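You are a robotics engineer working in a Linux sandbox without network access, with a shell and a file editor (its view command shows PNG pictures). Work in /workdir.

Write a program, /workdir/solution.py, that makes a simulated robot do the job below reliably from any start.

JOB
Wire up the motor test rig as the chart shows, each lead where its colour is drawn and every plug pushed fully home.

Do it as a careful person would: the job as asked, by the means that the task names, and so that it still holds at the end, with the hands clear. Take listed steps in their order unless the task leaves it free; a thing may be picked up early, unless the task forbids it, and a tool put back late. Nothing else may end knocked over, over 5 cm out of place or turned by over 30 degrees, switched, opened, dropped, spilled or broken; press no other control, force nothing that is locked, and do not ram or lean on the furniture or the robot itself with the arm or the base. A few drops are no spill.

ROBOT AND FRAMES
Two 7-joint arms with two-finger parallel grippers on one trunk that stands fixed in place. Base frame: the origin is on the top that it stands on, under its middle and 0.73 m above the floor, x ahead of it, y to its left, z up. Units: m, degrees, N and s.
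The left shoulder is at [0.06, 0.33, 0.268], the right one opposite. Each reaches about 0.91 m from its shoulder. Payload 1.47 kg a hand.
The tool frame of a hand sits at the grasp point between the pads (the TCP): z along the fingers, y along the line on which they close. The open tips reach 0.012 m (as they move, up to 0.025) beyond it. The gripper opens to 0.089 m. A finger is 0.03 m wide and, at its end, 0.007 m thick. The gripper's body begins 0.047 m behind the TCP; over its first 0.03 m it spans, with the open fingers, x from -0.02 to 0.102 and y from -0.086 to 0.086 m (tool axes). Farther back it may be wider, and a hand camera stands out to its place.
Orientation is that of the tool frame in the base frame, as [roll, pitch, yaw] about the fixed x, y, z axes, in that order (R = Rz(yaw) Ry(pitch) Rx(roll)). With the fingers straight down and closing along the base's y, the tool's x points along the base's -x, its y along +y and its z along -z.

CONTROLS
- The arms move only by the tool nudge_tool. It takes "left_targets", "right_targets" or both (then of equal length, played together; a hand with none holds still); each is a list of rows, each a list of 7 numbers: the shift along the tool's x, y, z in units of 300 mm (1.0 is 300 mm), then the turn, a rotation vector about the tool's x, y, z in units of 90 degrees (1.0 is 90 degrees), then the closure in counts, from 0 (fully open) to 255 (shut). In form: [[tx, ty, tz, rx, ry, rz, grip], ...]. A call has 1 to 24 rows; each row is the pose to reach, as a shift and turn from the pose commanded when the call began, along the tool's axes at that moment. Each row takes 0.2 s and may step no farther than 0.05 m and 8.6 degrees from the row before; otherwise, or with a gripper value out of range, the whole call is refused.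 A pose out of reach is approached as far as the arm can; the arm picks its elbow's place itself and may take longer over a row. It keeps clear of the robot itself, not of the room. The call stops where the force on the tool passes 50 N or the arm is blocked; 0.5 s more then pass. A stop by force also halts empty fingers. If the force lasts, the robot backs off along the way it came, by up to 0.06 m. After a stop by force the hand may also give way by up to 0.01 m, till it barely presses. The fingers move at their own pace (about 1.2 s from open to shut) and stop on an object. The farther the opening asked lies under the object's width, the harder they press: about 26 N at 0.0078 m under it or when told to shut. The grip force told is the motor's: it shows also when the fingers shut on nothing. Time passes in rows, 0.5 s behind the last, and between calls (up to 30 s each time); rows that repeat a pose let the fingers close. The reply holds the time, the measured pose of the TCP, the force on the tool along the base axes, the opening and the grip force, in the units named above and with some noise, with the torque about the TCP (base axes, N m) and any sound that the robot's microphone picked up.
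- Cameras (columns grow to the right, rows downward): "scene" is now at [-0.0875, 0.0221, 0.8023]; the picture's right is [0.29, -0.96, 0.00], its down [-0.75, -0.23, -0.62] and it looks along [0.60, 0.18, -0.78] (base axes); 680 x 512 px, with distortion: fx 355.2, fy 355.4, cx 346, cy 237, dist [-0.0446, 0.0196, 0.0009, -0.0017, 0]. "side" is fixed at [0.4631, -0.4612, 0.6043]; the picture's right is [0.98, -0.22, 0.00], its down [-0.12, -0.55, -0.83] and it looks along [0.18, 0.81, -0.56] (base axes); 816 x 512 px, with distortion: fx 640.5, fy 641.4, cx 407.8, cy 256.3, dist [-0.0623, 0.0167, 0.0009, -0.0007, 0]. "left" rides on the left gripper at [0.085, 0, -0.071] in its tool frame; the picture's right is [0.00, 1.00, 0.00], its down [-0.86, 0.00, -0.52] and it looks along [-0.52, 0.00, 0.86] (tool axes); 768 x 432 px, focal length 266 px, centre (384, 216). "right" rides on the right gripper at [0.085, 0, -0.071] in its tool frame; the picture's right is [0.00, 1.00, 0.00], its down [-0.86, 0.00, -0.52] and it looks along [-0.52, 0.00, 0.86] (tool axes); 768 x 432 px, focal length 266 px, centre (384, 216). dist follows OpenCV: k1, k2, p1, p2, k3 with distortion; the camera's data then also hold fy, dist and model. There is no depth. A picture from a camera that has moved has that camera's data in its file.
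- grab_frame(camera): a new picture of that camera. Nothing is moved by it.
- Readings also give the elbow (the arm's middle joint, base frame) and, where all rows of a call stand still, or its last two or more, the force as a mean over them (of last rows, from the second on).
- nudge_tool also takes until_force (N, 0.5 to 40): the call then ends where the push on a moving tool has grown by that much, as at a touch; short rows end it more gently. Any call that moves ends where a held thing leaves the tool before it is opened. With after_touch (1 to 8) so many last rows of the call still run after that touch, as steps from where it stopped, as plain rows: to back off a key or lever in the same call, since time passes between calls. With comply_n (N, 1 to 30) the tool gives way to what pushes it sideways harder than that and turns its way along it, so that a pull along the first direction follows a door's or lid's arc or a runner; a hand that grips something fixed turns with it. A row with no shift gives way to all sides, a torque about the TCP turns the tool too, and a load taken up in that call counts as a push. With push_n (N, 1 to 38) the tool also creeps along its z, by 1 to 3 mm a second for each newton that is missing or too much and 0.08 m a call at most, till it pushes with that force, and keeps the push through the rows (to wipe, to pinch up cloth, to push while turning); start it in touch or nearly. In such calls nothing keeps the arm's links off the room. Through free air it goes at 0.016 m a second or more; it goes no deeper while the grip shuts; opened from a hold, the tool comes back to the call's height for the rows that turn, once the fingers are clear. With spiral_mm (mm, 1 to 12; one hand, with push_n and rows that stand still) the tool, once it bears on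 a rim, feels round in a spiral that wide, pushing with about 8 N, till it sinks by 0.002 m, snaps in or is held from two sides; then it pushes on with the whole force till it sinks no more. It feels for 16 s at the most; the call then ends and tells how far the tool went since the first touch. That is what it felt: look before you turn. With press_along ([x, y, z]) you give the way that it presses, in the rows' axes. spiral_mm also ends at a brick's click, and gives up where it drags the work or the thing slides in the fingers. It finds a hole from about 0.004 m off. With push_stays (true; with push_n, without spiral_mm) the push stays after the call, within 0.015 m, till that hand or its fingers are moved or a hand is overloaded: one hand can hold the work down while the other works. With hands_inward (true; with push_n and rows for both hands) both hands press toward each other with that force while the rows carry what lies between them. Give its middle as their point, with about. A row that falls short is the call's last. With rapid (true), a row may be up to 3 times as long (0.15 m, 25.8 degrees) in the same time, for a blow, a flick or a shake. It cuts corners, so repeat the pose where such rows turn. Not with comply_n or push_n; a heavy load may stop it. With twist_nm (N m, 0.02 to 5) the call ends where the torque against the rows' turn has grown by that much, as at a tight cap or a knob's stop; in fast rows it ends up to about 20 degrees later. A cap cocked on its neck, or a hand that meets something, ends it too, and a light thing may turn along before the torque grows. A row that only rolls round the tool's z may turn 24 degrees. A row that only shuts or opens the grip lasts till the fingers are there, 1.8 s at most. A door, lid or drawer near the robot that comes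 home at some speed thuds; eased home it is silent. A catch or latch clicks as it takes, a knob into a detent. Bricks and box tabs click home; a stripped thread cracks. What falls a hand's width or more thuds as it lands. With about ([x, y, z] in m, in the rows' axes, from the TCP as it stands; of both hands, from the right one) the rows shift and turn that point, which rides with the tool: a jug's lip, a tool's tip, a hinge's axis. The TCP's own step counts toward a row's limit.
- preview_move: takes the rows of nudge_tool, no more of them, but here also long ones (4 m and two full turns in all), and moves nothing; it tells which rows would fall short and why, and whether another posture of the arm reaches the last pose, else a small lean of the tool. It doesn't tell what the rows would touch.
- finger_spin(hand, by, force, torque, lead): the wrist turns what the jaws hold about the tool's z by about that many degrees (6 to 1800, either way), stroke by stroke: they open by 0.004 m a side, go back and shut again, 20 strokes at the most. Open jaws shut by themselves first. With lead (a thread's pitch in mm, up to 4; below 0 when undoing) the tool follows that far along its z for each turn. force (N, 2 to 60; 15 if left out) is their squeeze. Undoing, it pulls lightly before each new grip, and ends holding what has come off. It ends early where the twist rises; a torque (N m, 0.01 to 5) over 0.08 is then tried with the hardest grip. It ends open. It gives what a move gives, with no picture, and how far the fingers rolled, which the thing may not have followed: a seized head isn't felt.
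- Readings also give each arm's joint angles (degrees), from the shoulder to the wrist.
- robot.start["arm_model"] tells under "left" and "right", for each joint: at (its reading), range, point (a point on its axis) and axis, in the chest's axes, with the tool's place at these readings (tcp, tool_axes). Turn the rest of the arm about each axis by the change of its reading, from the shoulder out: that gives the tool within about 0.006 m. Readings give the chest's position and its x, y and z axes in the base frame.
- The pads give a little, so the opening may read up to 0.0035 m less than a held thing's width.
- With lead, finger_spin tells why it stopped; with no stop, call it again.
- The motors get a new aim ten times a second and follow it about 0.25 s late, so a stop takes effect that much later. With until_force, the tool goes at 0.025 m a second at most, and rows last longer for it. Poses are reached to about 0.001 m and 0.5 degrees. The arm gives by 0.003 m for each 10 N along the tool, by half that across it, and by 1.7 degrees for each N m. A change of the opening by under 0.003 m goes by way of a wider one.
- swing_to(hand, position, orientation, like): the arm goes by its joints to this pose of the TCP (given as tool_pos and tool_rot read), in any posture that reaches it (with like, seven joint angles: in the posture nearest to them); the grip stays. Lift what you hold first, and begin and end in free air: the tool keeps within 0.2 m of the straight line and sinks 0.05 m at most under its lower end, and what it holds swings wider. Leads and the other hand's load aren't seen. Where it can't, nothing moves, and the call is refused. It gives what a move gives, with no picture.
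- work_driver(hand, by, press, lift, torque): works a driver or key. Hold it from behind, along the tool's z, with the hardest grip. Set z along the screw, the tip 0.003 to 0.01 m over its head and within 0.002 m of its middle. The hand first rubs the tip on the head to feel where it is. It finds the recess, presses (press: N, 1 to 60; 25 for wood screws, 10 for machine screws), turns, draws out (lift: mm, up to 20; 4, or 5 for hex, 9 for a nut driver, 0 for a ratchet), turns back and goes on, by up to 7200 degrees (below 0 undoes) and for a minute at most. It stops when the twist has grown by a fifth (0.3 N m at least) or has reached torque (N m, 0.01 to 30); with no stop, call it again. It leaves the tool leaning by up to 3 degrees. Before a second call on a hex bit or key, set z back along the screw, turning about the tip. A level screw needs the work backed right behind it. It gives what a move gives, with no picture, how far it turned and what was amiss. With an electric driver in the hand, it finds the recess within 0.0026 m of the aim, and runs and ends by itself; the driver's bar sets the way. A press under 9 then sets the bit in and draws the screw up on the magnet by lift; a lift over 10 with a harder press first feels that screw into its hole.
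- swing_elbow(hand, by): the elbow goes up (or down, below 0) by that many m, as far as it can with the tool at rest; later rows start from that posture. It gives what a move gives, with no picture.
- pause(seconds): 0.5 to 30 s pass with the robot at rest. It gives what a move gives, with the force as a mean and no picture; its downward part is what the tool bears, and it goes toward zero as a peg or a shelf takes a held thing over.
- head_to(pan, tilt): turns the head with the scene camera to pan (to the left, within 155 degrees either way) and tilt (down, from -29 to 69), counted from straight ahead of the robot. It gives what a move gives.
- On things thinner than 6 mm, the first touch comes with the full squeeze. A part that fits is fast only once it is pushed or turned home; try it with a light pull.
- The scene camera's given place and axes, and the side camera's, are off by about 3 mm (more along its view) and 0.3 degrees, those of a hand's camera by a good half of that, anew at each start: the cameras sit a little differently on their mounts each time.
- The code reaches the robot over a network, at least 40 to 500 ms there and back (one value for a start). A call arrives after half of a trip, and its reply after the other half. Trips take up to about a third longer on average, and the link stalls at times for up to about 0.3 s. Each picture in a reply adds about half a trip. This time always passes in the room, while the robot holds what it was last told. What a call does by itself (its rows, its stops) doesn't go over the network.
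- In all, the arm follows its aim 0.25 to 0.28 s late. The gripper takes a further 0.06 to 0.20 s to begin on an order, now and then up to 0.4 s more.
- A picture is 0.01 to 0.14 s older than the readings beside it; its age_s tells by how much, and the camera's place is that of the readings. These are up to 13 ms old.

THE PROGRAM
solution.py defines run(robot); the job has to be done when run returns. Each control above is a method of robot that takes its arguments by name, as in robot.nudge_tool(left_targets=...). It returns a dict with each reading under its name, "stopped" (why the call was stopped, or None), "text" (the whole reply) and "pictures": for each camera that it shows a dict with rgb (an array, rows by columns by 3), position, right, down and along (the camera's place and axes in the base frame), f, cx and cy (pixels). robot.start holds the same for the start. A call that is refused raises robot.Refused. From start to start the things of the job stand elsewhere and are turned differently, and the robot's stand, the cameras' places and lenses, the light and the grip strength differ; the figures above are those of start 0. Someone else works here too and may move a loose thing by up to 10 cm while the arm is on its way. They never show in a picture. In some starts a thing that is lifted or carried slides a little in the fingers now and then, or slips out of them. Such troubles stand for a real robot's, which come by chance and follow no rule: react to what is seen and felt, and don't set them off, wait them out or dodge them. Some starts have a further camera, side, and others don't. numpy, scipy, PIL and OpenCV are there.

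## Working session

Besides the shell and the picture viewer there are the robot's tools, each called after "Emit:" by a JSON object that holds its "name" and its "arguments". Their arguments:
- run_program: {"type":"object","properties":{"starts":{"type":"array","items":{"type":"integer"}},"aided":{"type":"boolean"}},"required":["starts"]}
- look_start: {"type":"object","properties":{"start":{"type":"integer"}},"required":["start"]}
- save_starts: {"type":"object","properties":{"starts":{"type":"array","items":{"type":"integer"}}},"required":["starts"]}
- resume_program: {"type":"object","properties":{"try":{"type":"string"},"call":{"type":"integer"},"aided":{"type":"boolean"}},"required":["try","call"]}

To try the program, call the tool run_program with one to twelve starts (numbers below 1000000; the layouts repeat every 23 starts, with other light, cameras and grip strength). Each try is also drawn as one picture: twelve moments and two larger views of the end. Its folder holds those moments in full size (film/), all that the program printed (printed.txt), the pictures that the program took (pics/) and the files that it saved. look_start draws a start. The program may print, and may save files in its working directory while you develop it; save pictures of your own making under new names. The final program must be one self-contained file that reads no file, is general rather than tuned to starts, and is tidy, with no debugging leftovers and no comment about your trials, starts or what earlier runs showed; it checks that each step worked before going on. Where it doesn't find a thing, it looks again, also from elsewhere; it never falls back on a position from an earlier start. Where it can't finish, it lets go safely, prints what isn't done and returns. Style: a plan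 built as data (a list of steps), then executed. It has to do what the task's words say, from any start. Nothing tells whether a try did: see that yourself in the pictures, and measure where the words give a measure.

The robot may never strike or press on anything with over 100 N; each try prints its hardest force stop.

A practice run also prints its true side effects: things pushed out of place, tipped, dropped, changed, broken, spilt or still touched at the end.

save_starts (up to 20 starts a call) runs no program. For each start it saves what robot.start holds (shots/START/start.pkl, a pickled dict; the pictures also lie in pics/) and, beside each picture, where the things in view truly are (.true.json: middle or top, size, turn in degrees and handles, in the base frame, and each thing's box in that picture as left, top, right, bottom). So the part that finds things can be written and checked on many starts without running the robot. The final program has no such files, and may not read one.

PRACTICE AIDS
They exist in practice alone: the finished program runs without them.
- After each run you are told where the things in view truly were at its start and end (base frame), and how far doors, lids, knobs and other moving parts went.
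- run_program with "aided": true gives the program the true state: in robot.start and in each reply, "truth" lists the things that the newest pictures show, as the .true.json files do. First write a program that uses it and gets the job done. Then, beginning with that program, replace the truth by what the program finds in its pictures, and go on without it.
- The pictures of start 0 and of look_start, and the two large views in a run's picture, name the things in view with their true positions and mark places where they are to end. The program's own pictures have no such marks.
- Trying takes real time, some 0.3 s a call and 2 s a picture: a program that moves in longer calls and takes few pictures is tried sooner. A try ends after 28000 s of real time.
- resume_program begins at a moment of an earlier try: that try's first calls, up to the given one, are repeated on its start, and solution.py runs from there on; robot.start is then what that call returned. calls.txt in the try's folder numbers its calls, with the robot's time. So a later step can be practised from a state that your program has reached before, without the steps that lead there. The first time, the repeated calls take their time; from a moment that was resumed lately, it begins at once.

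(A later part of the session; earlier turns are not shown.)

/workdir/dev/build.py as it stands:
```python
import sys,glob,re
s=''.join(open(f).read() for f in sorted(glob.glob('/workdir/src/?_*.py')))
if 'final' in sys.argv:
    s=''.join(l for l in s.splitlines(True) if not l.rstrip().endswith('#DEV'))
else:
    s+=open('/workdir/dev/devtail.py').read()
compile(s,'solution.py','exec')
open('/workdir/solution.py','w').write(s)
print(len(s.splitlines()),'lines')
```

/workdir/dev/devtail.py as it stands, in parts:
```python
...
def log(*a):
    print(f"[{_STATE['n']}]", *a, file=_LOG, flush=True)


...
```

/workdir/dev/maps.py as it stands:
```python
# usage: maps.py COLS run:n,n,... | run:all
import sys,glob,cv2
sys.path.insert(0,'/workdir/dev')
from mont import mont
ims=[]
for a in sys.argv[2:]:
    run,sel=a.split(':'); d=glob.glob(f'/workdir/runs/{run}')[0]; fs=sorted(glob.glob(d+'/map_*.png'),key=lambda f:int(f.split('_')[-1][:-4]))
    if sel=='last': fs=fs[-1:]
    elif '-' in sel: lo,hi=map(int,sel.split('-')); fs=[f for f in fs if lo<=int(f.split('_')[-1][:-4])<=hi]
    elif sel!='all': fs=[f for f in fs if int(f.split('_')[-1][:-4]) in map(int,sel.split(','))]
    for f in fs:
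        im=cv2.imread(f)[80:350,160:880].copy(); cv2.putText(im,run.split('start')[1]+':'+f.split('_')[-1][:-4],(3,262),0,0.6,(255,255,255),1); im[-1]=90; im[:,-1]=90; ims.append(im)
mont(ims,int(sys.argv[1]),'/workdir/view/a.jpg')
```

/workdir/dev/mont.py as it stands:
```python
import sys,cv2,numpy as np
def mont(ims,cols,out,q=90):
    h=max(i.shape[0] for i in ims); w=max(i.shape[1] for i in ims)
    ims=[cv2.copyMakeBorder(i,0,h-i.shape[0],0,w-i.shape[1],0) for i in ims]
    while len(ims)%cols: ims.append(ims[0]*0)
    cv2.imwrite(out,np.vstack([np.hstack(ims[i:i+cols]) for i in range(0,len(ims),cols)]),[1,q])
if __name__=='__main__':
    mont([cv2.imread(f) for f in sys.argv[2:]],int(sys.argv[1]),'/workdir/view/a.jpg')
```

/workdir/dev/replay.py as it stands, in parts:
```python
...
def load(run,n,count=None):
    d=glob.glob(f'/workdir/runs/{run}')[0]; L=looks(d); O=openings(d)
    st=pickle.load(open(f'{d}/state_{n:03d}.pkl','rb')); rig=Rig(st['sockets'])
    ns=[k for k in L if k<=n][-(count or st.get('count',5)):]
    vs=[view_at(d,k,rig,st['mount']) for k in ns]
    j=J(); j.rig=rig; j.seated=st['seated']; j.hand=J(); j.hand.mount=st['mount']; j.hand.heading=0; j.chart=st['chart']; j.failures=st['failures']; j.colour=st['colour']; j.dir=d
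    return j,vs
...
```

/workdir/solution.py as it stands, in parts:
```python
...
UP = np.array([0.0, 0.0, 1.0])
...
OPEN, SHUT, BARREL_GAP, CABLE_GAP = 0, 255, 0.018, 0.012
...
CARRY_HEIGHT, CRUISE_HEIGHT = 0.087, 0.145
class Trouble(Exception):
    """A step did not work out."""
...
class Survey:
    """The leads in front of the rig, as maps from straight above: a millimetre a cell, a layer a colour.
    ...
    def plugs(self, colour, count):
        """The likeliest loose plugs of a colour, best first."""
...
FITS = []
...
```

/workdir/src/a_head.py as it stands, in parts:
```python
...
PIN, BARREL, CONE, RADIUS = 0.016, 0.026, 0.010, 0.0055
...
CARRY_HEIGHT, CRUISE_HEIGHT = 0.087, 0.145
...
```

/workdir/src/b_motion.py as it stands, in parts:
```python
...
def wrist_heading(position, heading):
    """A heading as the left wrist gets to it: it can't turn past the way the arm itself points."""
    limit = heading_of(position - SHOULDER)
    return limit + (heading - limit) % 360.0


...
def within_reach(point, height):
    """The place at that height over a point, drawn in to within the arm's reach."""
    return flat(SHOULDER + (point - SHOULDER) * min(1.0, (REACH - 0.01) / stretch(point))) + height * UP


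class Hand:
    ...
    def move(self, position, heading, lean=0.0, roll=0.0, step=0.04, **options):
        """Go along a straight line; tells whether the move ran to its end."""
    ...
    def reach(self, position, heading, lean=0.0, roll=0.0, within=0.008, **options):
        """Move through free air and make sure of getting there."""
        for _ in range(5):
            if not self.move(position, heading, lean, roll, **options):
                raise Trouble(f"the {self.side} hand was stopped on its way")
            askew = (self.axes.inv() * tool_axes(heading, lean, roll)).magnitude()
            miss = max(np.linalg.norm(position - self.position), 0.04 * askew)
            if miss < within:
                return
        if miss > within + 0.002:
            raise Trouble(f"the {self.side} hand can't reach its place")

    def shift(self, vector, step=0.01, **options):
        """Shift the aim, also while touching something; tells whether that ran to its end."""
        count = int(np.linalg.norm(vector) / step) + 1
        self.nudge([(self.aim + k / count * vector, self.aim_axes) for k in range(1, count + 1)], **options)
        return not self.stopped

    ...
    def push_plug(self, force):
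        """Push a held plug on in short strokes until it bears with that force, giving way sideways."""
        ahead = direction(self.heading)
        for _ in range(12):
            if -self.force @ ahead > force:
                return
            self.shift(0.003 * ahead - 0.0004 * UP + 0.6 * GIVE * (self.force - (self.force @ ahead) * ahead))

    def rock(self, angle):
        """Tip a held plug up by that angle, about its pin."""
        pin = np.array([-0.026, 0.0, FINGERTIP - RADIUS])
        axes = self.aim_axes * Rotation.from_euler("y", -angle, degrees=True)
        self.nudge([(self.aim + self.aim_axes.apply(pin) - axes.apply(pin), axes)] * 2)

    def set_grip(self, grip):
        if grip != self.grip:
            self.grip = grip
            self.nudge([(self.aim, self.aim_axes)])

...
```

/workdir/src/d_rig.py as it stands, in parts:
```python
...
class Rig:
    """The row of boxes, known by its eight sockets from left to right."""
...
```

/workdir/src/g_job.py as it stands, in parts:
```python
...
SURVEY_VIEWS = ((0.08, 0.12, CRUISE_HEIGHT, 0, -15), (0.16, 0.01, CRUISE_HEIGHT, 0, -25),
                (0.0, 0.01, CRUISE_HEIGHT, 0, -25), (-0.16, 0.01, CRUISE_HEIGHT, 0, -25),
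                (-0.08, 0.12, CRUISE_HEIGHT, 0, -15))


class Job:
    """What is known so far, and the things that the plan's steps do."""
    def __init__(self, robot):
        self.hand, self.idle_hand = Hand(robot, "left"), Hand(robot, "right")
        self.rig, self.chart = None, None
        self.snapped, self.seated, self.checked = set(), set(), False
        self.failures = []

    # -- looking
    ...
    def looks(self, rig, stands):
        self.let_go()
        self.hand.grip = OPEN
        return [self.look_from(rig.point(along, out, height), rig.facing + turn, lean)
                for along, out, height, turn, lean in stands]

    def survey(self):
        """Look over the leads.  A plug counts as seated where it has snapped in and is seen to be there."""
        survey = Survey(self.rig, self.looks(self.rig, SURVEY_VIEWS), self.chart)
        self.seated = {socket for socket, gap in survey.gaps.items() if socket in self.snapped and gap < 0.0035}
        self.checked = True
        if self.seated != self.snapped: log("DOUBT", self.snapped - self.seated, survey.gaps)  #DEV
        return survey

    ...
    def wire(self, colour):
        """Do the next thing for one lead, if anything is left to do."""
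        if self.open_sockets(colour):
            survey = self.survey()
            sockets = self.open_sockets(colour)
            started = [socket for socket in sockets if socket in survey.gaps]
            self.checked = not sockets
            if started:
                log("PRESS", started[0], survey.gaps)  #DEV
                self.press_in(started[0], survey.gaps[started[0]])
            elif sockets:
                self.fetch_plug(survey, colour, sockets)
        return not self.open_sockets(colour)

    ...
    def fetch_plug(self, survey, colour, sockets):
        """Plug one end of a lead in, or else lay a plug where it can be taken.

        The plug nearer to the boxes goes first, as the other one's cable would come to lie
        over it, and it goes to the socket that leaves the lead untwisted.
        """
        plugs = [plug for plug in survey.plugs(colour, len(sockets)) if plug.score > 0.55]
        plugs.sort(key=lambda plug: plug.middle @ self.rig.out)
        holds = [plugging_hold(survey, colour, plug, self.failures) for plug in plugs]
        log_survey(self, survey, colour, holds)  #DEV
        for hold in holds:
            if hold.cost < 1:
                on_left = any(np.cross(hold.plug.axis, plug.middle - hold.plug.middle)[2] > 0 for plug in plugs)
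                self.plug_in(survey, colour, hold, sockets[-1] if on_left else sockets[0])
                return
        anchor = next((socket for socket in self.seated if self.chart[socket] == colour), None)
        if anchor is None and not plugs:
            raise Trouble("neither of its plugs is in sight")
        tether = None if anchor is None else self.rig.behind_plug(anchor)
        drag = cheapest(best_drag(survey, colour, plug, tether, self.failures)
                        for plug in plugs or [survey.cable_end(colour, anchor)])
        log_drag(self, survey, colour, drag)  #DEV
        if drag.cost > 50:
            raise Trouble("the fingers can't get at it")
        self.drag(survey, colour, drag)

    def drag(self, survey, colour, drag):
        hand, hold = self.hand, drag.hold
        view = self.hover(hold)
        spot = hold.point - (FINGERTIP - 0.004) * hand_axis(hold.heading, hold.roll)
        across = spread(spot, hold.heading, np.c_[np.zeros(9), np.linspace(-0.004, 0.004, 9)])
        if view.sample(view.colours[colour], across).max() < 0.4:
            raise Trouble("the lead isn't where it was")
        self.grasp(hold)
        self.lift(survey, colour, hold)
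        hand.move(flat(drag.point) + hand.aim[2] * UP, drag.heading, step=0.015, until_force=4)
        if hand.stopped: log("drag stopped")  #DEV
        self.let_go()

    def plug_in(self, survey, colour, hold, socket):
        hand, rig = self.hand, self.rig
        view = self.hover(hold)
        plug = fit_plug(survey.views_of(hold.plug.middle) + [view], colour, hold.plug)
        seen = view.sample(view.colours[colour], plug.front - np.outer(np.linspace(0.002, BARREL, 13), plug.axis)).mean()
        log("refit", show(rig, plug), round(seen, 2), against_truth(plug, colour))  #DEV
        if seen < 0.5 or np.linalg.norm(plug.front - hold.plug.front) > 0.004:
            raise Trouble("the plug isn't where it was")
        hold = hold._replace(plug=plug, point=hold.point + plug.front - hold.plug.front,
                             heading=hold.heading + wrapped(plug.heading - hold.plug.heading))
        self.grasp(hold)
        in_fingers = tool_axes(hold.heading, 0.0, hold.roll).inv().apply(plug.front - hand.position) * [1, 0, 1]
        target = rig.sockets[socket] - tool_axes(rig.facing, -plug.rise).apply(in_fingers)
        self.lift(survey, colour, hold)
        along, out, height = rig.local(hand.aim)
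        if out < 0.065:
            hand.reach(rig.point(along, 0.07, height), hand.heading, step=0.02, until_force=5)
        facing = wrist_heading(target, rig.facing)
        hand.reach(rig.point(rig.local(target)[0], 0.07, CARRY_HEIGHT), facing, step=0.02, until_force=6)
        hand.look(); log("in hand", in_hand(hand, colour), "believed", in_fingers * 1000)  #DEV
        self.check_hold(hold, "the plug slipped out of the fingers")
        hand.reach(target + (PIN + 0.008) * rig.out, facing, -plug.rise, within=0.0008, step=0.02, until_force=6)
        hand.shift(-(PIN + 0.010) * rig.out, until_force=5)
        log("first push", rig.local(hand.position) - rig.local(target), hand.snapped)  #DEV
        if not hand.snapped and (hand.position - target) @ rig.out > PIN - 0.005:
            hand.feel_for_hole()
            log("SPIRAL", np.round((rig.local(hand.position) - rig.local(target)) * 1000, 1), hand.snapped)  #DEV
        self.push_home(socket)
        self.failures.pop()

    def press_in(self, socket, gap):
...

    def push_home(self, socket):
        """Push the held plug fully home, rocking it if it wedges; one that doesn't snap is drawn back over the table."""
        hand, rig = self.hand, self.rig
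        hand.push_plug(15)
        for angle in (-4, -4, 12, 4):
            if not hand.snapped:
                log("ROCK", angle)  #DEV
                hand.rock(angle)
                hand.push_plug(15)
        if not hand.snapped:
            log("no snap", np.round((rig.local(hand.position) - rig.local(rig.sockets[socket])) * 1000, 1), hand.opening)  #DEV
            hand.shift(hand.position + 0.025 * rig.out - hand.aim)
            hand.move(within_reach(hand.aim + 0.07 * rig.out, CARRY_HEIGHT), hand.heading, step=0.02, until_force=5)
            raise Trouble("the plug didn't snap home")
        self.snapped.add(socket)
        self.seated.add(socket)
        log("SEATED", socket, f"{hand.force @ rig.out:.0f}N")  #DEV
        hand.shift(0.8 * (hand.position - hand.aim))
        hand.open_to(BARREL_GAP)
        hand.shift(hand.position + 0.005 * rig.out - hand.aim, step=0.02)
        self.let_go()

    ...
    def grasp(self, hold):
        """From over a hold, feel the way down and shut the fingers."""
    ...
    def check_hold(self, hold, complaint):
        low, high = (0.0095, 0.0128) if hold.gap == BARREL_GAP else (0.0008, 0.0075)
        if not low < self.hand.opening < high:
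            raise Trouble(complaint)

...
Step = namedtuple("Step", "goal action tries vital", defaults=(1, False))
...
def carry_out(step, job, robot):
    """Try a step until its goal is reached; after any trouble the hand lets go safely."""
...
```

```bash
cd /workdir && python3 - <<'EOF'
p='src/b_motion.py'; s=open(p).read()
s=s.replace("0.003 * ahead - 0.0004 * UP","0.003 * ahead - 0.0006 * UP")
s=s.replace('''raise Trouble(f"the {self.side} hand was stopped on its way")''','''raise Trouble(f"the {self.side} hand didn't get through ({self.stopped})")''')
open(p,'w').write(s)
p='src/g_job.py'; s=open(p).read()
s=s.replace('''        for angle in (-4, -4, 12, 4):
            if not hand.snapped:
                log("ROCK", angle)  #DEV
                hand.rock(angle)
                hand.push_plug(15)
''','''        for angle in (4, 4, -8, -4, -4):
            if not hand.snapped:
                log("ROCK", angle)  #DEV
                hand.rock(angle)
                hand.push_plug(18)
''')
s=s.replace('''                (-0.08, 0.12, CRUISE_HEIGHT, 0, -15))
''','''                (-0.08, 0.12, CRUISE_HEIGHT, 0, -15))
FURTHER_VIEWS = ((-0.23, 0.11, CRUISE_HEIGHT, 0, -15), (-0.15, 0.18, CRUISE_HEIGHT, 0, -15),
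                 (0.0, 0.18, CRUISE_HEIGHT, 0, -15), (0.19, 0.08, CRUISE_HEIGHT, 0, -20))
''')
s=s.replace('''        self.failures = []
''','''        self.failures, self.plug_missing = [], False
''')
s=s.replace('''        survey = Survey(self.rig, self.looks(self.rig, SURVEY_VIEWS), self.chart)
''','''        stands = SURVEY_VIEWS + FURTHER_VIEWS if self.plug_missing else SURVEY_VIEWS
        survey = Survey(self.rig, self.looks(self.rig, stands), self.chart)
''')
s=s.replace('''        plugs.sort(key=lambda plug: plug.middle @ self.rig.out)
''','''        plugs.sort(key=lambda plug: plug.middle @ self.rig.out)
        self.plug_missing = len(plugs) < len(sockets)
''')
s=s.replace('''        self.check_hold(hold, "the plug slipped out of the fingers")
        hand.reach(target''','''        hand.reach(target''')
s=s.replace('''        if not hand.snapped and (hand.position - target)''','''        self.check_hold(hold, "the plug slipped out of the fingers")
        if not hand.snapped and (hand.position - target)''')
open(p,'w').write(s)
EOF
cat > dev/x_body.py <<'EOF'
import sys
head=''.join(open(f).read() for f in sorted(__import__('glob').glob('/workdir/src/?_*.py')))
tail=open('/workdir/dev/devtail.py').read()
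open('/workdir/solution.py','w').write(head+tail+open(sys.argv[1]).read())
EOF
cat > /tmp/t1.py <<'EOF'

def run(robot):
    job = Job(robot); hand = job.hand; hand.grip = SHUT
    hand.heading = wrist_heading(hand.position, hand.heading)
    hand.push_plug(15)
    for angle in (4, 4, -8, -4, -4):
        if not hand.snapped:
            print("rock", angle); hand.rock(angle); hand.push_plug(18)
    print(hand.snapped, hand.force)
EOF
python3 dev/x_body.py /tmp/t1.py
```

```text
(no output)
```

Emit:
{"name": "resume_program", "arguments": {"try": "023_start45", "call": 167}}

```text
start 45: the program ran to its end; ended at 268 s after 11 calls; force stops 0; side effects: rig switch is still touched; rig yellow plug b is still touched; picture: runs/024_start45/film.png
truly, at the start (base frame, m): red test lead middle [0.529, 0.128, 0.002]; red test plug middle [0.62, 0.2, 0.006], turned -124.0 degrees; red test plug middle [0.589, 0.227, 0.006], turned -164.0 degrees; yellow test lead middle [0.471, 0.14, 0.004]; yellow test plug middle [0.531, 0.239, 0.006], turned 155.0 degrees; yellow test plug middle [0.49, 0.254, 0.006], turned 169.0 degrees; green test lead middle [0.693, 0.437, 0.002]; green test plug middle [0.625, 0.319, 0.006], turned 63.0 degrees; green test plug middle [0.592, 0.346, 0.006], turned 50.0 degrees; black test lead middle [0.785, 0.431, 0.002]; black test plug middle [0.738, 0.304, 0.006], turned 73.0 degrees; black test plug middle [0.701, 0.324, 0.006], turned 60.0 degrees; wiring chart middle [0.369, 0.54, 0.133], turned 47.0 degrees
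truly, at the end (base frame, m): red test lead middle [0.529, 0.128, 0.002]; red test plug middle [0.62, 0.2, 0.006], turned -122.0 degrees; red test plug middle [0.589, 0.227, 0.006], turned 180.0 degrees; yellow test lead middle [0.48, 0.121, 0.016]; yellow test plug middle [0.527, 0.229, 0.006], turned 39.0 degrees; yellow test plug middle [0.403, 0.223, 0.044], turned 153.0 degrees; green test lead middle [0.723, 0.366, 0.021]; green test plug middle [0.594, 0.417, 0.042], turned 164.0 degrees; green test plug middle [0.652, 0.475, 0.042], turned -147.0 degrees; black test lead middle [0.787, 0.43, 0.002]; black test plug middle [0.738, 0.304, 0.006], turned 23.0 degrees; black test plug middle [0.701, 0.324, 0.006], turned 88.0 degrees; wiring chart middle [0.369, 0.54, 0.133], turned 47.0 degrees; orange t-shirt middle [-0.013, 0.179, 0.032], its own corners (two of the hem, then the upper outer ends) [[0.039, 0.238, 0.001], [-0.005, 0.181, 0.001], [-0.118, 0.213, 0.001], [0.08, 0.163, 0.001]], the middle of its top edge [-0.088, 0.135, 0.005], 20% lying open
rock 4
rock 4
rock -8
rock -4
rock -4
False [ 28.6 -27.2 -12.4]
```

Emit:
{"name": "resume_program", "arguments": {"try": "023_start41", "call": 245}}

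```text
start 41: the program ran to its end; ended at 441 s after 7 calls; force stops 0; side effects: rig black plug a is still touched; picture: runs/025_start41/film.png
truly, at the start (base frame, m): red test lead middle [0.471, 0.075, 0.002]; red test plug middle [0.562, 0.147, 0.006], turned -122.0 degrees; red test plug middle [0.531, 0.174, 0.006], turned -164.0 degrees; yellow test lead middle [0.425, 0.157, 0.002]; yellow test plug middle [0.522, 0.22, 0.006], turned -120.0 degrees; yellow test plug middle [0.493, 0.251, 0.006], turned -151.0 degrees; green test lead middle [0.646, 0.396, 0.002]; green test plug middle [0.575, 0.28, 0.006], turned 62.0 degrees; green test plug middle [0.543, 0.307, 0.006], turned 49.0 degrees; black test lead middle [0.743, 0.317, 0.002]; black test plug middle [0.636, 0.234, 0.006], turned 41.0 degrees; black test plug middle [0.615, 0.27, 0.006], turned 28.0 degrees; wiring chart middle [0.317, 0.507, 0.133], turned 32.0 degrees
truly, at the end (base frame, m): red test lead middle [0.472, 0.075, 0.002]; red test plug middle [0.562, 0.147, 0.006], turned -104.0 degrees; red test plug middle [0.531, 0.174, 0.006], turned -67.0 degrees; yellow test lead middle [0.547, 0.233, 0.022]; yellow test plug middle [0.556, 0.379, 0.042], turned -144.0 degrees; yellow test plug middle [0.402, 0.225, 0.042], turned -51.0 degrees; green test lead middle [0.723, 0.385, 0.018]; green test plug middle [0.594, 0.417, 0.042], turned 55.0 degrees; green test plug middle [0.652, 0.475, 0.042], turned 46.0 degrees; black test lead middle [0.646, 0.329, 0.023]; black test plug middle [0.46, 0.283, 0.042], turned -132.0 degrees; black test plug middle [0.69, 0.513, 0.042], turned 66.0 degrees; wiring chart middle [0.317, 0.507, 0.133], turned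 32.0 degrees
rock 4
True [ 14.1 -15.2  -0.6]
```

```bash
cd /workdir; f(){ grep -v "look$" | sed -E 's/ +/ /g; s/J \[[^]]*\]//; s/ t[0-9.]+ unz//; s/stopped in row ([0-9]+).*/STOP \1/' | cut -c1-170; echo; }; cat runs/024_start45/log.txt | f; cat runs/025_start41/log.txt | f; sed -n '/^\[148\]/,/^\[161\]/p' runs/023_start45/log.txt | f;  sed -n '/PRESS 1/,/SEATED 1/p' runs/023_start45/log.txt | f
```

```text
 .1 [442.4 135.5 64. ] h134.7  F [ 0.1 4.3 -1.8] op 0.0109 
 .2 [442.4 134.3 64.2] h134.7  F [-3. 7.8 1.8] op 0.0109 
 .3 [442.3 133.9 64.5] h134.7  F [-1. 15.3 -2.9] op 0.0109 
 .4 [442. 135. 63.3] h134.8  F [ 2.4 14.1 -2.4] op 0.0109 
 .5 [442. 135. 63.4] h134.8  F [-0.1 17.1 1.2] op 0.0109 
 .6 [442.2 133.8 63.6] h134.8  F [-1.8 20.7 0.6] op 0.0109 
 .7 [442.2 134.2 62.4] h134.8  F [-1.3 18.5 2.5] op 0.0109 
 .8 [442.3 130.5 64.2] h134.7  F [-3. 17.1 -0.6] op 0.0109 
 .9 [442.2 130.4 64.3] h134.7  F [-0.2 25.1 -3.5] op 0.0109 
 .10 [442.4 130.7 65.4] h134.6  F [ 0.5 34. -7.7] op 0.0109 
 .11 [442.4 130.9 66.5] h134.6  F [ 1. 39.5 -12.4] op 0.0109 

 .1 [525.2 138.5 63.1] h135.3  F [-0.6 3.8 -0.9] op 0.011 
 .2 [525.1 138.5 63.2] h135.3  F [-2.2 8.7 1.1] op 0.011 
 .3 [525. 138.1 63.5] h135.3  F [-0.3 15.1 -1.2] op 0.011 
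 .4 [525.2 135.6 61.1] h135.3  F [ 1.3 6.9 -0.5] op 0.011 ['heard: snap']
 .5 [525.1 134.9 61.3] h135.3  F [-0.8 11. -0.4] op 0.011 
 .6 [524.7 134.6 61.4] h135.3  F [-0.5 15.2 -1. ] op 0.011 
 .7 [524.5 134.4 61.6] h135.3  F [-0.8 20.7 -0.6] op 0.011 

[148] SURVEY yellow [5, 6] ['(-86,47,5.5 h72 r0.0 s1.00) c0.2 R9', '(-67,88,5.5 h64 r0.0 s0.97) c0.0']
 .149 [538. 232.1 145.7] h135.0  F [ 0.3 0.1 -0.3] op 0.0181 
 .150 [521.6 183.6 145. ] h72.5  F [-0.1 0.6 -0.3] op 0.0181 
 .151 [521.7 183.7 145. ] h72.5  F [0.5 0.5 0.7] op 0.0181 elbow ['left hand out of reach, approached as far as the arm can: row 1']
 .152 [520.7 183.1 89.4] h72.5  F [-0.6 0.4 0.2] op 0.0181 
 .153 [521.8 183.7 88.7] h72.5  F [ 0.4 -0.4 0.8] op 0.0181 
 .154 [522.2 182.8 88.5] h72.5  F [-0.8 -0.1 -0.8] op 0.0181 
[155] refit (-86,47,5.5 h72 r0.0 s1.00) 1.0 None
 .156 [517.4 174.7 30.2] h72.3  F [ 0.5 -0.8 -0.6] op 0.0181 {'until_force': 3} 
 .157 [519.4 174.9 27.2] h72.5  F [-0.7 0.3 0.9] op 0.0181 {'until_force': 2.5} STOP 5
 .158 [519.4 174.9 27.2] h72.5  F [-0.1 0.6 -0.4] op 0.0119 
[158] gripped -0.4 0.0119
 .159 [522.8 183.2 88. ] h72.5  F [-0.1 0.3 0.2] op 0.0119 {'until_force': 5} 
 .160 [442.1 184.8 87.5] h134.9  F [ 1. 0.6 -0.6] op 0.0119 {'until_force': 6} 
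[161] in hand None believed [-18.4244 0. 22.1747]

[190] PRESS 1 {1: np.float64(0.004), 5: np.float64(-0.001), 6: np.float64(0.001)}
 .191 [539.5 233.4 145. ] h135.0  F [ 1. 0.1 -0.2] op 0.0187 
 .192 [440.5 142.7 146.1] h135.0  F [ 0.9 0.1 -0.6] op 0.0187 
 .193 [440.8 143. 146.1] h135.0  F [-0.2 -0.5 -0.8] op 0.0187 elbow ['left hand out of reach, approached as far as the arm can: row 1']
 .194 [441. 144. 125.3] h135.0  F [0.2 0.1 0.8] op 0.0187 
 .195 [442.5 143.3 123.9] h135.0  F [ 0.4 -0.7 0.4] op 0.0187 
 .197 [443.4 142.3 65. ] h135.0  F [0.6 0.5 1.1] op 0.0187 {'until_force': 3} 
 .198 [444.2 142.3 59.3] h135.0  F [1.1 0.2 0.3] op 0.0187 {'until_force': 2.5} 
 .199 [443.5 142.3 59.2] h135.0  F [-1.5 -0.1 0.8] op 0.0112 
[199] gripped -3.3 0.0112
 .200 [443.1 142.5 59.6] h135.0  F [-0.1 4.2 0.6] op 0.0112 
 .201 [443.1 141.8 59.8] h135.0  F [-4. 7.7 0.3] op 0.0112 
 .202 [443.1 137.9 60. ] h135.0  F [-0.8 7.8 0. ] op 0.0112 ['heard: snap']
 .203 [442.8 136.2 60.3] h135.0  F [ 1.1 12.2 0.1] op 0.0109 
 .204 [442.9 136.1 60.4] h135.0  F [-3. 16.2 -0.3] op 0.0109 
[204] SEATED 1 16N
```

```bash
cd /workdir && python3 - <<'EOF'
p='src/b_motion.py'; s=open(p).read()
s=s.replace(s[s.index("    def rock("):s.index("    def set_grip(")],"")
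open(p,'w').write(s)
p='src/g_job.py'; s=open(p).read()
s=s.replace('''        self.push_home(socket)
        self.failures.pop()
''','''        hand.push_plug(15)
        self.end_push(socket, may_stay=(hand.position - target) @ rig.out < PIN / 2)
        self.failures.pop()
''')
s=s.replace('''        self.grasp(hold)
        self.push_home(socket)
''','''        self.grasp(hold)
        self.hand.push_plug(20)
        self.end_push(socket, may_stay=False)
''')
old=s[s.index("    def push_home("):s.index("        hand.shift(0.8 * (hand.position - hand.aim))")]
new='''    def end_push(self, socket, may_stay):
        """Let go of a plug that has snapped home or may stay for a fresh hold; draw any other back over the table."""
        hand, rig = self.hand, self.rig
        log("SEATED" if hand.snapped else "no snap", socket, f"{hand.force @ rig.out:.0f}N")  #DEV
        if hand.snapped:
            self.snapped.add(socket)
            self.seated.add(socket)
        elif not may_stay:
            hand.shift(hand.position + 0.025 * rig.out - hand.aim)
            hand.move(within_reach(hand.aim + 0.07 * rig.out, CARRY_HEIGHT), hand.heading, step=0.02, until_force=5)
            raise Trouble("the plug didn't snap home")
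'''
s=s.replace(old,new)
s=s.replace('log("PRESS", started[0], survey.gaps)','log("PRESS", started[0], round(survey.gaps[started[0]], 3))')
open(p,'w').write(s)
import pickle
st=pickle.load(open('runs/020_start27/state_187.pkl','rb'))
open('/tmp/t1.py','w').write(f'''

def run(robot):
    job = Job(robot); hand = job.hand; hand.grip = SHUT
    hand.heading = wrist_heading(hand.position, hand.heading)
    job.rig, hand.mount, job.chart = Rig({st['sockets'].tolist()}), np.array({st['mount'].tolist()}), {st['chart']}
    job.snapped, job.seated = set({sorted(st['seated'])}), set({sorted(st['seated'])})
    hand.push_plug(15)
    job.end_push(7, True)
    job.plug_missing = True
    print(carry_out(Step("wire black", partial(job.wire, "black"), 4), job, robot))
''')
EOF
python3 dev/x_body.py /tmp/t1.py
```

```text
(no output)
```

Emit:
{"name": "resume_program", "arguments": {"try": "020_start27", "call": 202}}

```text
start 27: the program ran to its end; ended at 525 s after 105 calls; force stops 0; side effects: none; picture: runs/026_start27/film.png
truly, at the start (base frame, m): red test lead middle [0.439, 0.07, 0.002]; red test plug middle [0.552, 0.098, 0.006], turned -146.0 degrees; red test plug middle [0.534, 0.136, 0.006], turned 173.0 degrees; yellow test lead middle [0.48, 0.197, 0.002]; yellow test plug middle [0.592, 0.228, 0.006], turned -138.0 degrees; yellow test plug middle [0.574, 0.265, 0.006], turned -168.0 degrees; green test lead middle [0.723, 0.492, 0.002]; green test plug middle [0.661, 0.371, 0.006], turned 66.0 degrees; green test plug middle [0.627, 0.396, 0.006], turned 53.0 degrees; black test lead middle [0.782, 0.379, 0.002]; black test plug middle [0.691, 0.278, 0.006], turned 51.0 degrees; black test plug middle [0.665, 0.31,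 0.006], turned 38.0 degrees; wiring chart middle [0.314, 0.515, 0.133], turned 51.0 degrees
truly, at the end (base frame, m): red test lead middle [0.444, 0.06, 0.002]; red test plug middle [0.552, 0.098, 0.006], turned -112.0 degrees; red test plug middle [0.533, 0.136, 0.006], turned -74.0 degrees; yellow test lead middle [0.547, 0.234, 0.022]; yellow test plug middle [0.556, 0.379, 0.042], turned 174.0 degrees; yellow test plug middle [0.402, 0.225, 0.042], turned -98.0 degrees; green test lead middle [0.716, 0.353, 0.02]; green test plug middle [0.594, 0.417, 0.042], turned 159.0 degrees; green test plug middle [0.652, 0.475, 0.042], turned 45.0 degrees; black test lead middle [0.644, 0.328, 0.021]; black test plug middle [0.46, 0.283, 0.042], turned 107.0 degrees; black test plug middle [0.69, 0.513, 0.042], turned -94.0 degrees; wiring chart middle [0.314, 0.515, 0.133], turned 51.0 degrees
True
```

```bash
cd /workdir && python3 dev/brief.py 026 -v; sed -n '8,34p' runs/026_start27/log.txt | grep -v "look$" | sed -E 's/ +/ /g; s/ t[0-9.]+ unz//' | cut -c1-120; python3 dev/maps.py 1 026_start27:last
```

```text
== 026_start27
| no snap 7 16N | PRESS 7 0.005 | gripped -2.2 0.0112 | SEATED 7 22N
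77 black [(56,171 h199 s0.92) c0.0] | refit (56,171 h199 s0.93) 1.0 None | gripped -0.4 0.0109 | in hand None believed [-20.1101 0. 19.4 ] | first push [-0.0005 0.0105 -0.0001] False | SEATED 2 19N
J1 range -28 9
 .7 [850.5 141.6 58.3] h134.9 J [-28. 50. 18. 74.] F [ 1.1 3.4 -1.2] op 0.0113 
 .8 [850.6 141.4 58.4] h134.9 J [-28. 50. 18. 75.] F [-0.8 -0.8 -1.4] op 0.0182 
 .9 [850.7 146. 58.3] h134.9 J [-27. 50. 18. 73.] F [-0.4 0.1 0. ] op 0.0182 
 .10 [852.1 147.9 88.5] h134.9 J [-27. 49. 18. 71.] F [ 0.2 -1.2 -0.3] op 0.0182 
 .11 [851.4 148. 146.1] h134.9 J [-25. 46. 18. 65.] F [-0.6 0.1 0.2] op 0.0182 
 .12 [703.7 236.7 143.3] h135.0 J [-27. 26. 28. 103.] F [-0.6 0.3 -0.3] op 0.0882 
 .13 [703.8 236.8 143.8] h135.0 J [ -9. 24. 6. 103.] F [ 0.6 -0.4 0.8] op 0.0882 elbow ['left hand out of reach, approac
 .15 [780.6 124.4 145.1] h135.0 J [-27. 22. 9. 106.] F [ 0.6 -0.3 -0.6] op 0.0882 
 .17 [619. 125. 144.8] h135.0 J [-22. -1. 14. 138.] F [-0.1 -0.2 0.1] op 0.0882 
 .19 [461.3 124.3 145.1] h135.0 J [-10. -26. 23. 160.] F [0.6 1.6 0.3] op 0.0882 
 .21 [540. 236.1 143.9] h135.0 J [-19. 6. 30. 130.] F [0. 0. 0.1] op 0.0882 
 .22 [539.6 236. 143.9] h135.0 J [-19. 6. 31. 130.] F [-0.1 0.1 -1. ] op 0.0882 elbow ['left hand out of reach, approach
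 .24 [389.1 223.5 144.6] h135.0 J [ -9. -11. 38. 146.] F [ 0.5 -0.6 -0.9] op 0.0882 
 .25 [389.1 223.6 145. ] h135.0 J [ -9. -11. 38. 146.] F [0.4 0.3 0.1] op 0.0882 elbow ['left hand out of reach, approac
 .27 [470.9 296. 146.6] h135.0 J [-13. 10. 36. 126.] F [ 0.6 0.3 -0.1] op 0.0882 
 .28 [470.9 296. 146.6] h135.0 J [-13. 10. 36. 126.] F [ 0.1 0.2 -0.5] op 0.0882 elbow ['left hand out of reach, approac
 .30 [619.8 296.8 146.2] h135.0 J [-19. 24. 29. 107.] F [ 0.4 -0.6 -0.2] op 0.0882 
 .31 [620.1 296.6 146.1] h135.0 J [ -1. 22. 10. 107.] F [-0.1 0.7 -0.8] op 0.0882 elbow ['left hand out of reach, approa
 .33 [810.2 193.6 145.7] h135.0 J [-19. 34. 6. 88.] F [ 0.3 -0.6 0.2] op 0.0882 
```

View /workdir/view/a.jpg

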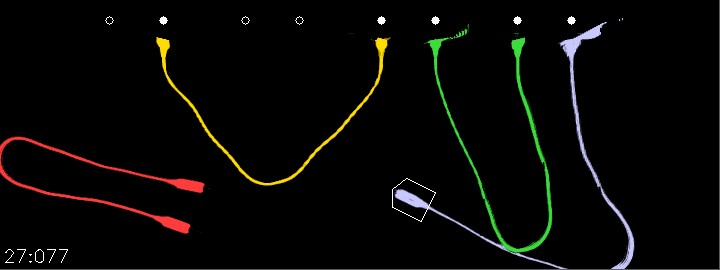

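```bash
cd /workdir && grep -l DOUBT runs/017*/log.txt runs/02*/log.txt; python3 dev/build.py final; (python3 -m pyflakes solution.py || true) 2>&1 | head; awk 'length>120{print NR": "length": "$0}' solution.py; python3 - <<'EOF'
import re,ast,collections
s=open('/workdir/solution.py').read(); t=ast.parse(s)
names=collections.Counter(re.findall(r'[A-Za-z_]\w*',s))
print('once:',[n for n in {x.id for x in ast.walk(t) if isinstance(x,ast.Name)}|{x.name for x in ast.walk(t) if isinstance(x,(ast.FunctionDef,ast.ClassDef))}|{x.arg for x in ast.walk(t) if isinstance(x,ast.arg)}|{x.attr for x in ast.walk(t) if isinstance(x,ast.Attribute) and isinstance(x.ctx,ast.Store)} if names[n]==1])
for f in ast.walk(t):
    if isinstance(f,ast.FunctionDef):
        st={x.id for x in ast.walk(f) if isinstance(x,ast.Name) and isinstance(x.ctx,ast.Store)}|{a.arg for a in f.args.args}
        ld={x.id for x in ast.walk(f) if isinstance(x,ast.Name) and isinstance(x.ctx,ast.Load)}
        if st-ld-{'_','self'}: print(f.name,st-ld-{'_','self'})
print(re.findall(r'.*(?:log\(|trace_look|trace\(self, |FITS|open\(|DEV).*',s))
EOF
sed -n '/^# ---.* the job/,$p' solution.py
```

```text
1198 lines
python3.13: No module named pyflakes
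863: 124:         holds += [hold] + [Hold(plug, behind[k], points[k], wrists[k], 0, CABLE_GAP, costs[k]) for k in costs.argsort()[:1]]
896: 125:             costs += 10 * (ramp(out, 0.18, 0.22) + ramp(abs(along), 0.28, 0.36) + ramp(stretch(places), REACH - 0.03, REACH))
1057: 121:         seen = view.sample(view.colours[colour], plug.front - np.outer(np.linspace(0.002, BARREL, 13), plug.axis)).mean()
once: ['dict', 'Exception']
['        self.log = np.log(self.rgb + 3.0)', '    white = (np.ptp(paper - [0.1, 0.0, -0.15], axis=1) < 0.35) & (paper.mean(1) > np.log(35))', '    def trace(self, colour, start, heading, length):']
# ---------------------------------------------------------------- the job

# Where the hand stands to look for the rig: place, heading, lean.
SEARCH_VIEWS = (((0.52, 0.26, 0.28), 135, -10), ((0.47, 0.22, 0.26), 135, -5), ((0.57, 0.29, 0.28), 135, -5),
                ((0.50, 0.24, 0.29), 115, -5), ((0.50, 0.24, 0.29), 155, -5))
# Where it stands to look at the rig: along the row, out from it, height, turn from facing it, lean.
SOCKET_VIEWS = ((0.06, 0.055, 0.14, 0, 25), (0.14, 0.035, 0.135, 40, 0), (0.0, 0.045, 0.135, -35, 0),
                (-0.14, 0.055, 0.14, 0, 25), (-0.10, 0.045, 0.135, 35, 0), (-0.22, 0.035, 0.135, -40, 0))
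CHART_VIEWS = ((-0.04, -0.015, 0.2, 0, 50), (-0.09, -0.015, 0.2, 0, 50), (0.02, -0.015, 0.2, 0, 50),
               (-0.04, -0.04, 0.21, 0, 50), (-0.04, 0.02, 0.22, 0, 45))
SURVEY_VIEWS = ((0.08, 0.12, CRUISE_HEIGHT, 0, -15), (0.16, 0.01, CRUISE_HEIGHT, 0, -25),
                (0.0, 0.01, CRUISE_HEIGHT, 0, -25), (-0.16, 0.01, CRUISE_HEIGHT, 0, -25),
                (-0.08, 0.12, CRUISE_HEIGHT, 0, -15))
FURTHER_VIEWS = ((-0.23, 0.11, CRUISE_HEIGHT, 0, -15), (-0.15, 0.18, CRUISE_HEIGHT, 0, -15),
                 (0.0, 0.18, CRUISE_HEIGHT, 0, -15), (0.19, 0.08, CRUISE_HEIGHT, 0, -20))


class Job:
    """What is known so far, and the things that the plan's steps do."""

    def __init__(self, robot):
        self.hand, self.idle_hand = Hand(robot, "left"), Hand(robot, "right")
        self.rig, self.chart = None, None
        self.snapped, self.seated, self.checked = set(), set(), False
        self.failures, self.plug_missing = [], False

    # -- looking

    def look(self):
        view = self.hand.look()
        if self.rig:
            view.solids = [self.rig.solid(block) for block in self.rig.blocks]
        return view

    def look_from(self, position, heading, lean):
        self.hand.reach(position, wrist_heading(position, heading), lean)
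        self.hand.mind_elbow()
        return self.look()

    def looks(self, rig, stands):
        self.let_go()
        self.hand.grip = OPEN
        return [self.look_from(rig.point(along, out, height), rig.facing + turn, lean)
                for along, out, height, turn, lean in stands]

    def survey(self):
        """Look over the leads.  A plug counts as seated where it has snapped in and is seen to be there."""
        stands = SURVEY_VIEWS + FURTHER_VIEWS if self.plug_missing else SURVEY_VIEWS
        survey = Survey(self.rig, self.looks(self.rig, stands), self.chart)
        self.seated = {socket for socket, gap in survey.gaps.items() if socket in self.snapped and gap < 0.0035}
        self.checked = True
        return survey

    def open_sockets(self, colour):
        return [k for k, drawn in enumerate(self.chart) if drawn == colour and k not in self.seated]

    # -- the plan's steps; each tells whether its goal is reached

    def make_room(self):
        self.idle_hand.reach(np.array([0.42, -0.22, 0.33]), self.idle_hand.heading)
        self.hand.reach(np.array([0.47, 0.36, 0.31]), 330.0)
        self.hand.reach(np.array([0.50, 0.30, 0.30]), 230.0)
        return True

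    def find_sockets(self, stands):
        position, heading, lean = next(stands)
        rough = find_rig(self.look_from(np.array(position), heading, lean))
        if rough:
            self.rig, self.hand.mount = measure_sockets(rough, self.looks(rough, SOCKET_VIEWS))
        return self.rig is not None

    def read_chart(self, stands):
        self.chart = read_chart(*self.looks(self.rig, [next(stands)]), self.rig)
        return self.chart is not None

    def wire(self, colour):
        """Do the next thing for one lead, if anything is left to do."""
        if self.open_sockets(colour):
            survey = self.survey()
            sockets = self.open_sockets(colour)
            started = [socket for socket in sockets if socket in survey.gaps]
            self.checked = not sockets
            if started:
                self.press_in(started[0], survey.gaps[started[0]])
            elif sockets:
                self.fetch_plug(survey, colour, sockets)
        return not self.open_sockets(colour)

    def check_plugs(self):
        if not self.checked:
            self.survey()
        return len(self.seated) == len(self.chart)

    def stand_clear(self):
        self.let_go()
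        if self.rig:
            place = self.rig.point(0.0, 0.12, 0.22)
            self.hand.reach(place, wrist_heading(place, self.rig.facing))
        return True

    # -- handling the leads

    def fetch_plug(self, survey, colour, sockets):
        """Plug one end of a lead in, or else lay a plug where it can be taken.

        The plug nearer to the boxes goes first, as the other one's cable would come to lie
        over it, and it goes to the socket that leaves the lead untwisted.
        """
        plugs = [plug for plug in survey.plugs(colour, len(sockets)) if plug.score > 0.55]
        plugs.sort(key=lambda plug: plug.middle @ self.rig.out)
        self.plug_missing = len(plugs) < len(sockets)
        holds = [plugging_hold(survey, colour, plug, self.failures) for plug in plugs]
        for hold in holds:
            if hold.cost < 1:
                on_left = any(np.cross(hold.plug.axis, plug.middle - hold.plug.middle)[2] > 0 for plug in plugs)
                self.plug_in(survey, colour, hold, sockets[-1] if on_left else sockets[0])
                return
        anchor = next((socket for socket in self.seated if self.chart[socket] == colour), None)
        if anchor is None and not plugs:
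            raise Trouble("neither of its plugs is in sight")
        tether = None if anchor is None else self.rig.behind_plug(anchor)
        drag = cheapest(best_drag(survey, colour, plug, tether, self.failures)
                        for plug in plugs or [survey.cable_end(colour, anchor)])
        if drag.cost > 50:
            raise Trouble("the fingers can't get at it")
        self.drag(survey, colour, drag)

    def drag(self, survey, colour, drag):
        hand, hold = self.hand, drag.hold
        view = self.hover(hold)
        spot = hold.point - (FINGERTIP - 0.004) * hand_axis(hold.heading, hold.roll)
        across = spread(spot, hold.heading, np.c_[np.zeros(9), np.linspace(-0.004, 0.004, 9)])
        if view.sample(view.colours[colour], across).max() < 0.4:
            raise Trouble("the lead isn't where it was")
        self.grasp(hold)
        self.lift(survey, colour, hold)
        hand.move(flat(drag.point) + hand.aim[2] * UP, drag.heading, step=0.015, until_force=4)
        self.let_go()

    def plug_in(self, survey, colour, hold, socket):
        hand, rig = self.hand, self.rig
        view = self.hover(hold)
        plug = fit_plug(survey.views_of(hold.plug.middle) + [view], colour, hold.plug)
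        seen = view.sample(view.colours[colour], plug.front - np.outer(np.linspace(0.002, BARREL, 13), plug.axis)).mean()
        if seen < 0.5 or np.linalg.norm(plug.front - hold.plug.front) > 0.004:
            raise Trouble("the plug isn't where it was")
        hold = hold._replace(plug=plug, point=hold.point + plug.front - hold.plug.front,
                             heading=hold.heading + wrapped(plug.heading - hold.plug.heading))
        self.grasp(hold)
        in_fingers = tool_axes(hold.heading, 0.0, hold.roll).inv().apply(plug.front - hand.position) * [1, 0, 1]
        target = rig.sockets[socket] - tool_axes(rig.facing, -plug.rise).apply(in_fingers)
        self.lift(survey, colour, hold)
        along, out, height = rig.local(hand.aim)
        if out < 0.065:
            hand.reach(rig.point(along, 0.07, height), hand.heading, step=0.02, until_force=5)
        facing = wrist_heading(target, rig.facing)
        hand.reach(rig.point(rig.local(target)[0], 0.07, CARRY_HEIGHT), facing, step=0.02, until_force=6)
        hand.reach(target + (PIN + 0.008) * rig.out, facing, -plug.rise, within=0.0008, step=0.02, until_force=6)
        hand.shift(-(PIN + 0.010) * rig.out, until_force=5)
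        self.check_hold(hold, "the plug slipped out of the fingers")
        if not hand.snapped and (hand.position - target) @ rig.out > PIN - 0.005:
            hand.feel_for_hole()
        hand.push_plug(15)
        self.end_push(socket, may_stay=(hand.position - target) @ rig.out < PIN / 2)
        self.failures.pop()

    def press_in(self, socket, gap):
        """Take hold of a plug that sticks out of its socket, and push it home."""
        rig = self.rig
        plug = Plug(rig.sockets[socket] + max(gap, 0.0) * rig.out, rig.facing, 0.0, 1.0)
        point = plug.front + 0.024 * rig.out + (FINGERTIP - RADIUS) * UP
        hold = Hold(plug, 0.024, point, wrist_heading(point, rig.facing), 0, BARREL_GAP, 0.0)
        self.hover(hold)
        self.grasp(hold)
        self.hand.push_plug(20)
        self.end_push(socket, may_stay=False)

    def end_push(self, socket, may_stay):
        """Let go of a plug that has snapped home or may stay for a fresh hold; draw any other back over the table."""
        hand, rig = self.hand, self.rig
        if hand.snapped:
            self.snapped.add(socket)
            self.seated.add(socket)
        elif not may_stay:
            hand.shift(hand.position + 0.025 * rig.out - hand.aim)
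            hand.move(within_reach(hand.aim + 0.07 * rig.out, CARRY_HEIGHT), hand.heading, step=0.02, until_force=5)
            raise Trouble("the plug didn't snap home")
        hand.shift(0.8 * (hand.position - hand.aim))
        hand.open_to(BARREL_GAP)
        hand.shift(hand.position + 0.005 * rig.out - hand.aim, step=0.02)
        self.let_go()

    def hover(self, hold):
        """Go over a hold with the fingers open just enough; gives the view from there."""
        hand, over = self.hand, hold.point + (CARRY_HEIGHT - FINGERTIP) * hand_axis(hold.heading, hold.roll)
        self.failures.append(hold.point)
        hand.open_to(hold.gap)
        hand.reach(within_reach(over, CRUISE_HEIGHT), hold.heading)
        hand.mind_elbow()
        hand.reach(over, hold.heading, roll=hold.roll, within=0.0015)
        return self.look()

    def grasp(self, hold):
        """From over a hold, feel the way down and shut the fingers."""
        hand, upward = self.hand, hand_axis(hold.heading, hold.roll)
        if hand.move(hold.point + 0.003 * upward, hold.heading, roll=hold.roll, step=0.02, until_force=3):
            hand.shift(-0.0045 * upward, step=0.001, until_force=2.5)
        if hand.position[2] > hold.point[2] + 0.0028:
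            raise Trouble("something lies under the fingers")
        hand.set_grip(SHUT)
        self.check_hold(hold, "the fingers didn't close on what they should")

    def lift(self, survey, colour, hold):
        """Lift what is held; a plug that lies under a cable is drawn out backwards first."""
        hand, upward = self.hand, hand_axis(hold.heading, hold.roll)
        back = -0.03 * direction(hold.plug.heading)
        plug_line = hold.plug.front + np.outer(np.linspace(-BARREL, PIN, 15), hold.plug.axis)
        covers = np.maximum(merged(survey.raised, colour), survey.high[colour] * (hold.plug.middle[2] < 0.015))
        if survey.sample(covers, plug_line).max() > 0.55 \
                and not barred(survey, hold.point + back, hold.heading, hold.gap, hold.roll):
            hand.shift(0.002 * upward)
            hand.shift(back, until_force=4)
        if not hand.shift((CARRY_HEIGHT - FINGERTIP) * upward, step=0.015, until_force=5):
            raise Trouble("the lead is caught")
        self.check_hold(hold, "the lead slipped out of the fingers")

    def check_hold(self, hold, complaint):
        low, high = (0.0095, 0.0128) if hold.gap == BARREL_GAP else (0.0008, 0.0075)
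        if not low < self.hand.opening < high:
            raise Trouble(complaint)

    def let_go(self):
        """Lay down what the fingers hold, open them, and rise clear of everything."""
        hand = self.hand
        if hand.grip == SHUT:
            if hand.opening > 0.0008 and hand.position[2] > FINGERTIP + 0.006:
                hand.shift((FINGERTIP + 0.002 - hand.aim[2]) * UP, step=0.02, until_force=3)
            hand.open_to(np.clip(hand.opening + 0.007, CABLE_GAP, 0.03))
        if hand.position[2] < CARRY_HEIGHT:
            hand.shift((CARRY_HEIGHT - hand.position[2]) * hand_axis(hand.heading, hand.roll), step=0.02)
        if hand.position[2] < CRUISE_HEIGHT - 0.015:
            hand.reach(within_reach(hand.aim, CRUISE_HEIGHT), hand.heading)
            hand.mind_elbow()


# ---------------------------------------------------------------- the plan

Step = namedtuple("Step", "goal action tries vital", defaults=(1, False))


def make_plan(job):
    """The steps in their order.  Later rounds take up only what a check has found undone."""
    plan = [Step("make room for the left hand", job.make_room, 2),
            Step("find the sockets", partial(job.find_sockets, iter(SEARCH_VIEWS)), len(SEARCH_VIEWS), True),
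            Step("read the chart", partial(job.read_chart, iter(CHART_VIEWS)), len(CHART_VIEWS), True)]
    for _ in range(3):
        plan += [Step(f"wire the {colour} lead", partial(job.wire, colour), 7)
                 for colour in ("green", "yellow", "black", "red")]
        plan.append(Step("see all plugs sit in their sockets", job.check_plugs, 2))
    return plan + [Step("take the hand clear", job.stand_clear, 2)]


def carry_out(step, job, robot):
    """Try a step until its goal is reached; after any trouble the hand lets go safely."""
    for _ in range(step.tries):
        try:
            if step.action():
                return True
        except (Trouble, robot.Refused) as trouble:
            print(f"Trying to {step.goal}: {trouble}.")
            with suppress(Trouble, robot.Refused):
                job.let_go()
    return False


def run(robot):
    job = Job(robot)
    reached = {}
    for step in make_plan(job):
        reached[step.goal] = carry_out(step, job, robot)
        if step.vital and not reached[step.goal]:
            print("No lead is wired.")
            break
    undone = [goal for goal, done in reached.items() if not done]
    print("Not done: " + "; ".join(undone) + "." if undone else "All eight plugs are home, as the chart shows.")
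```

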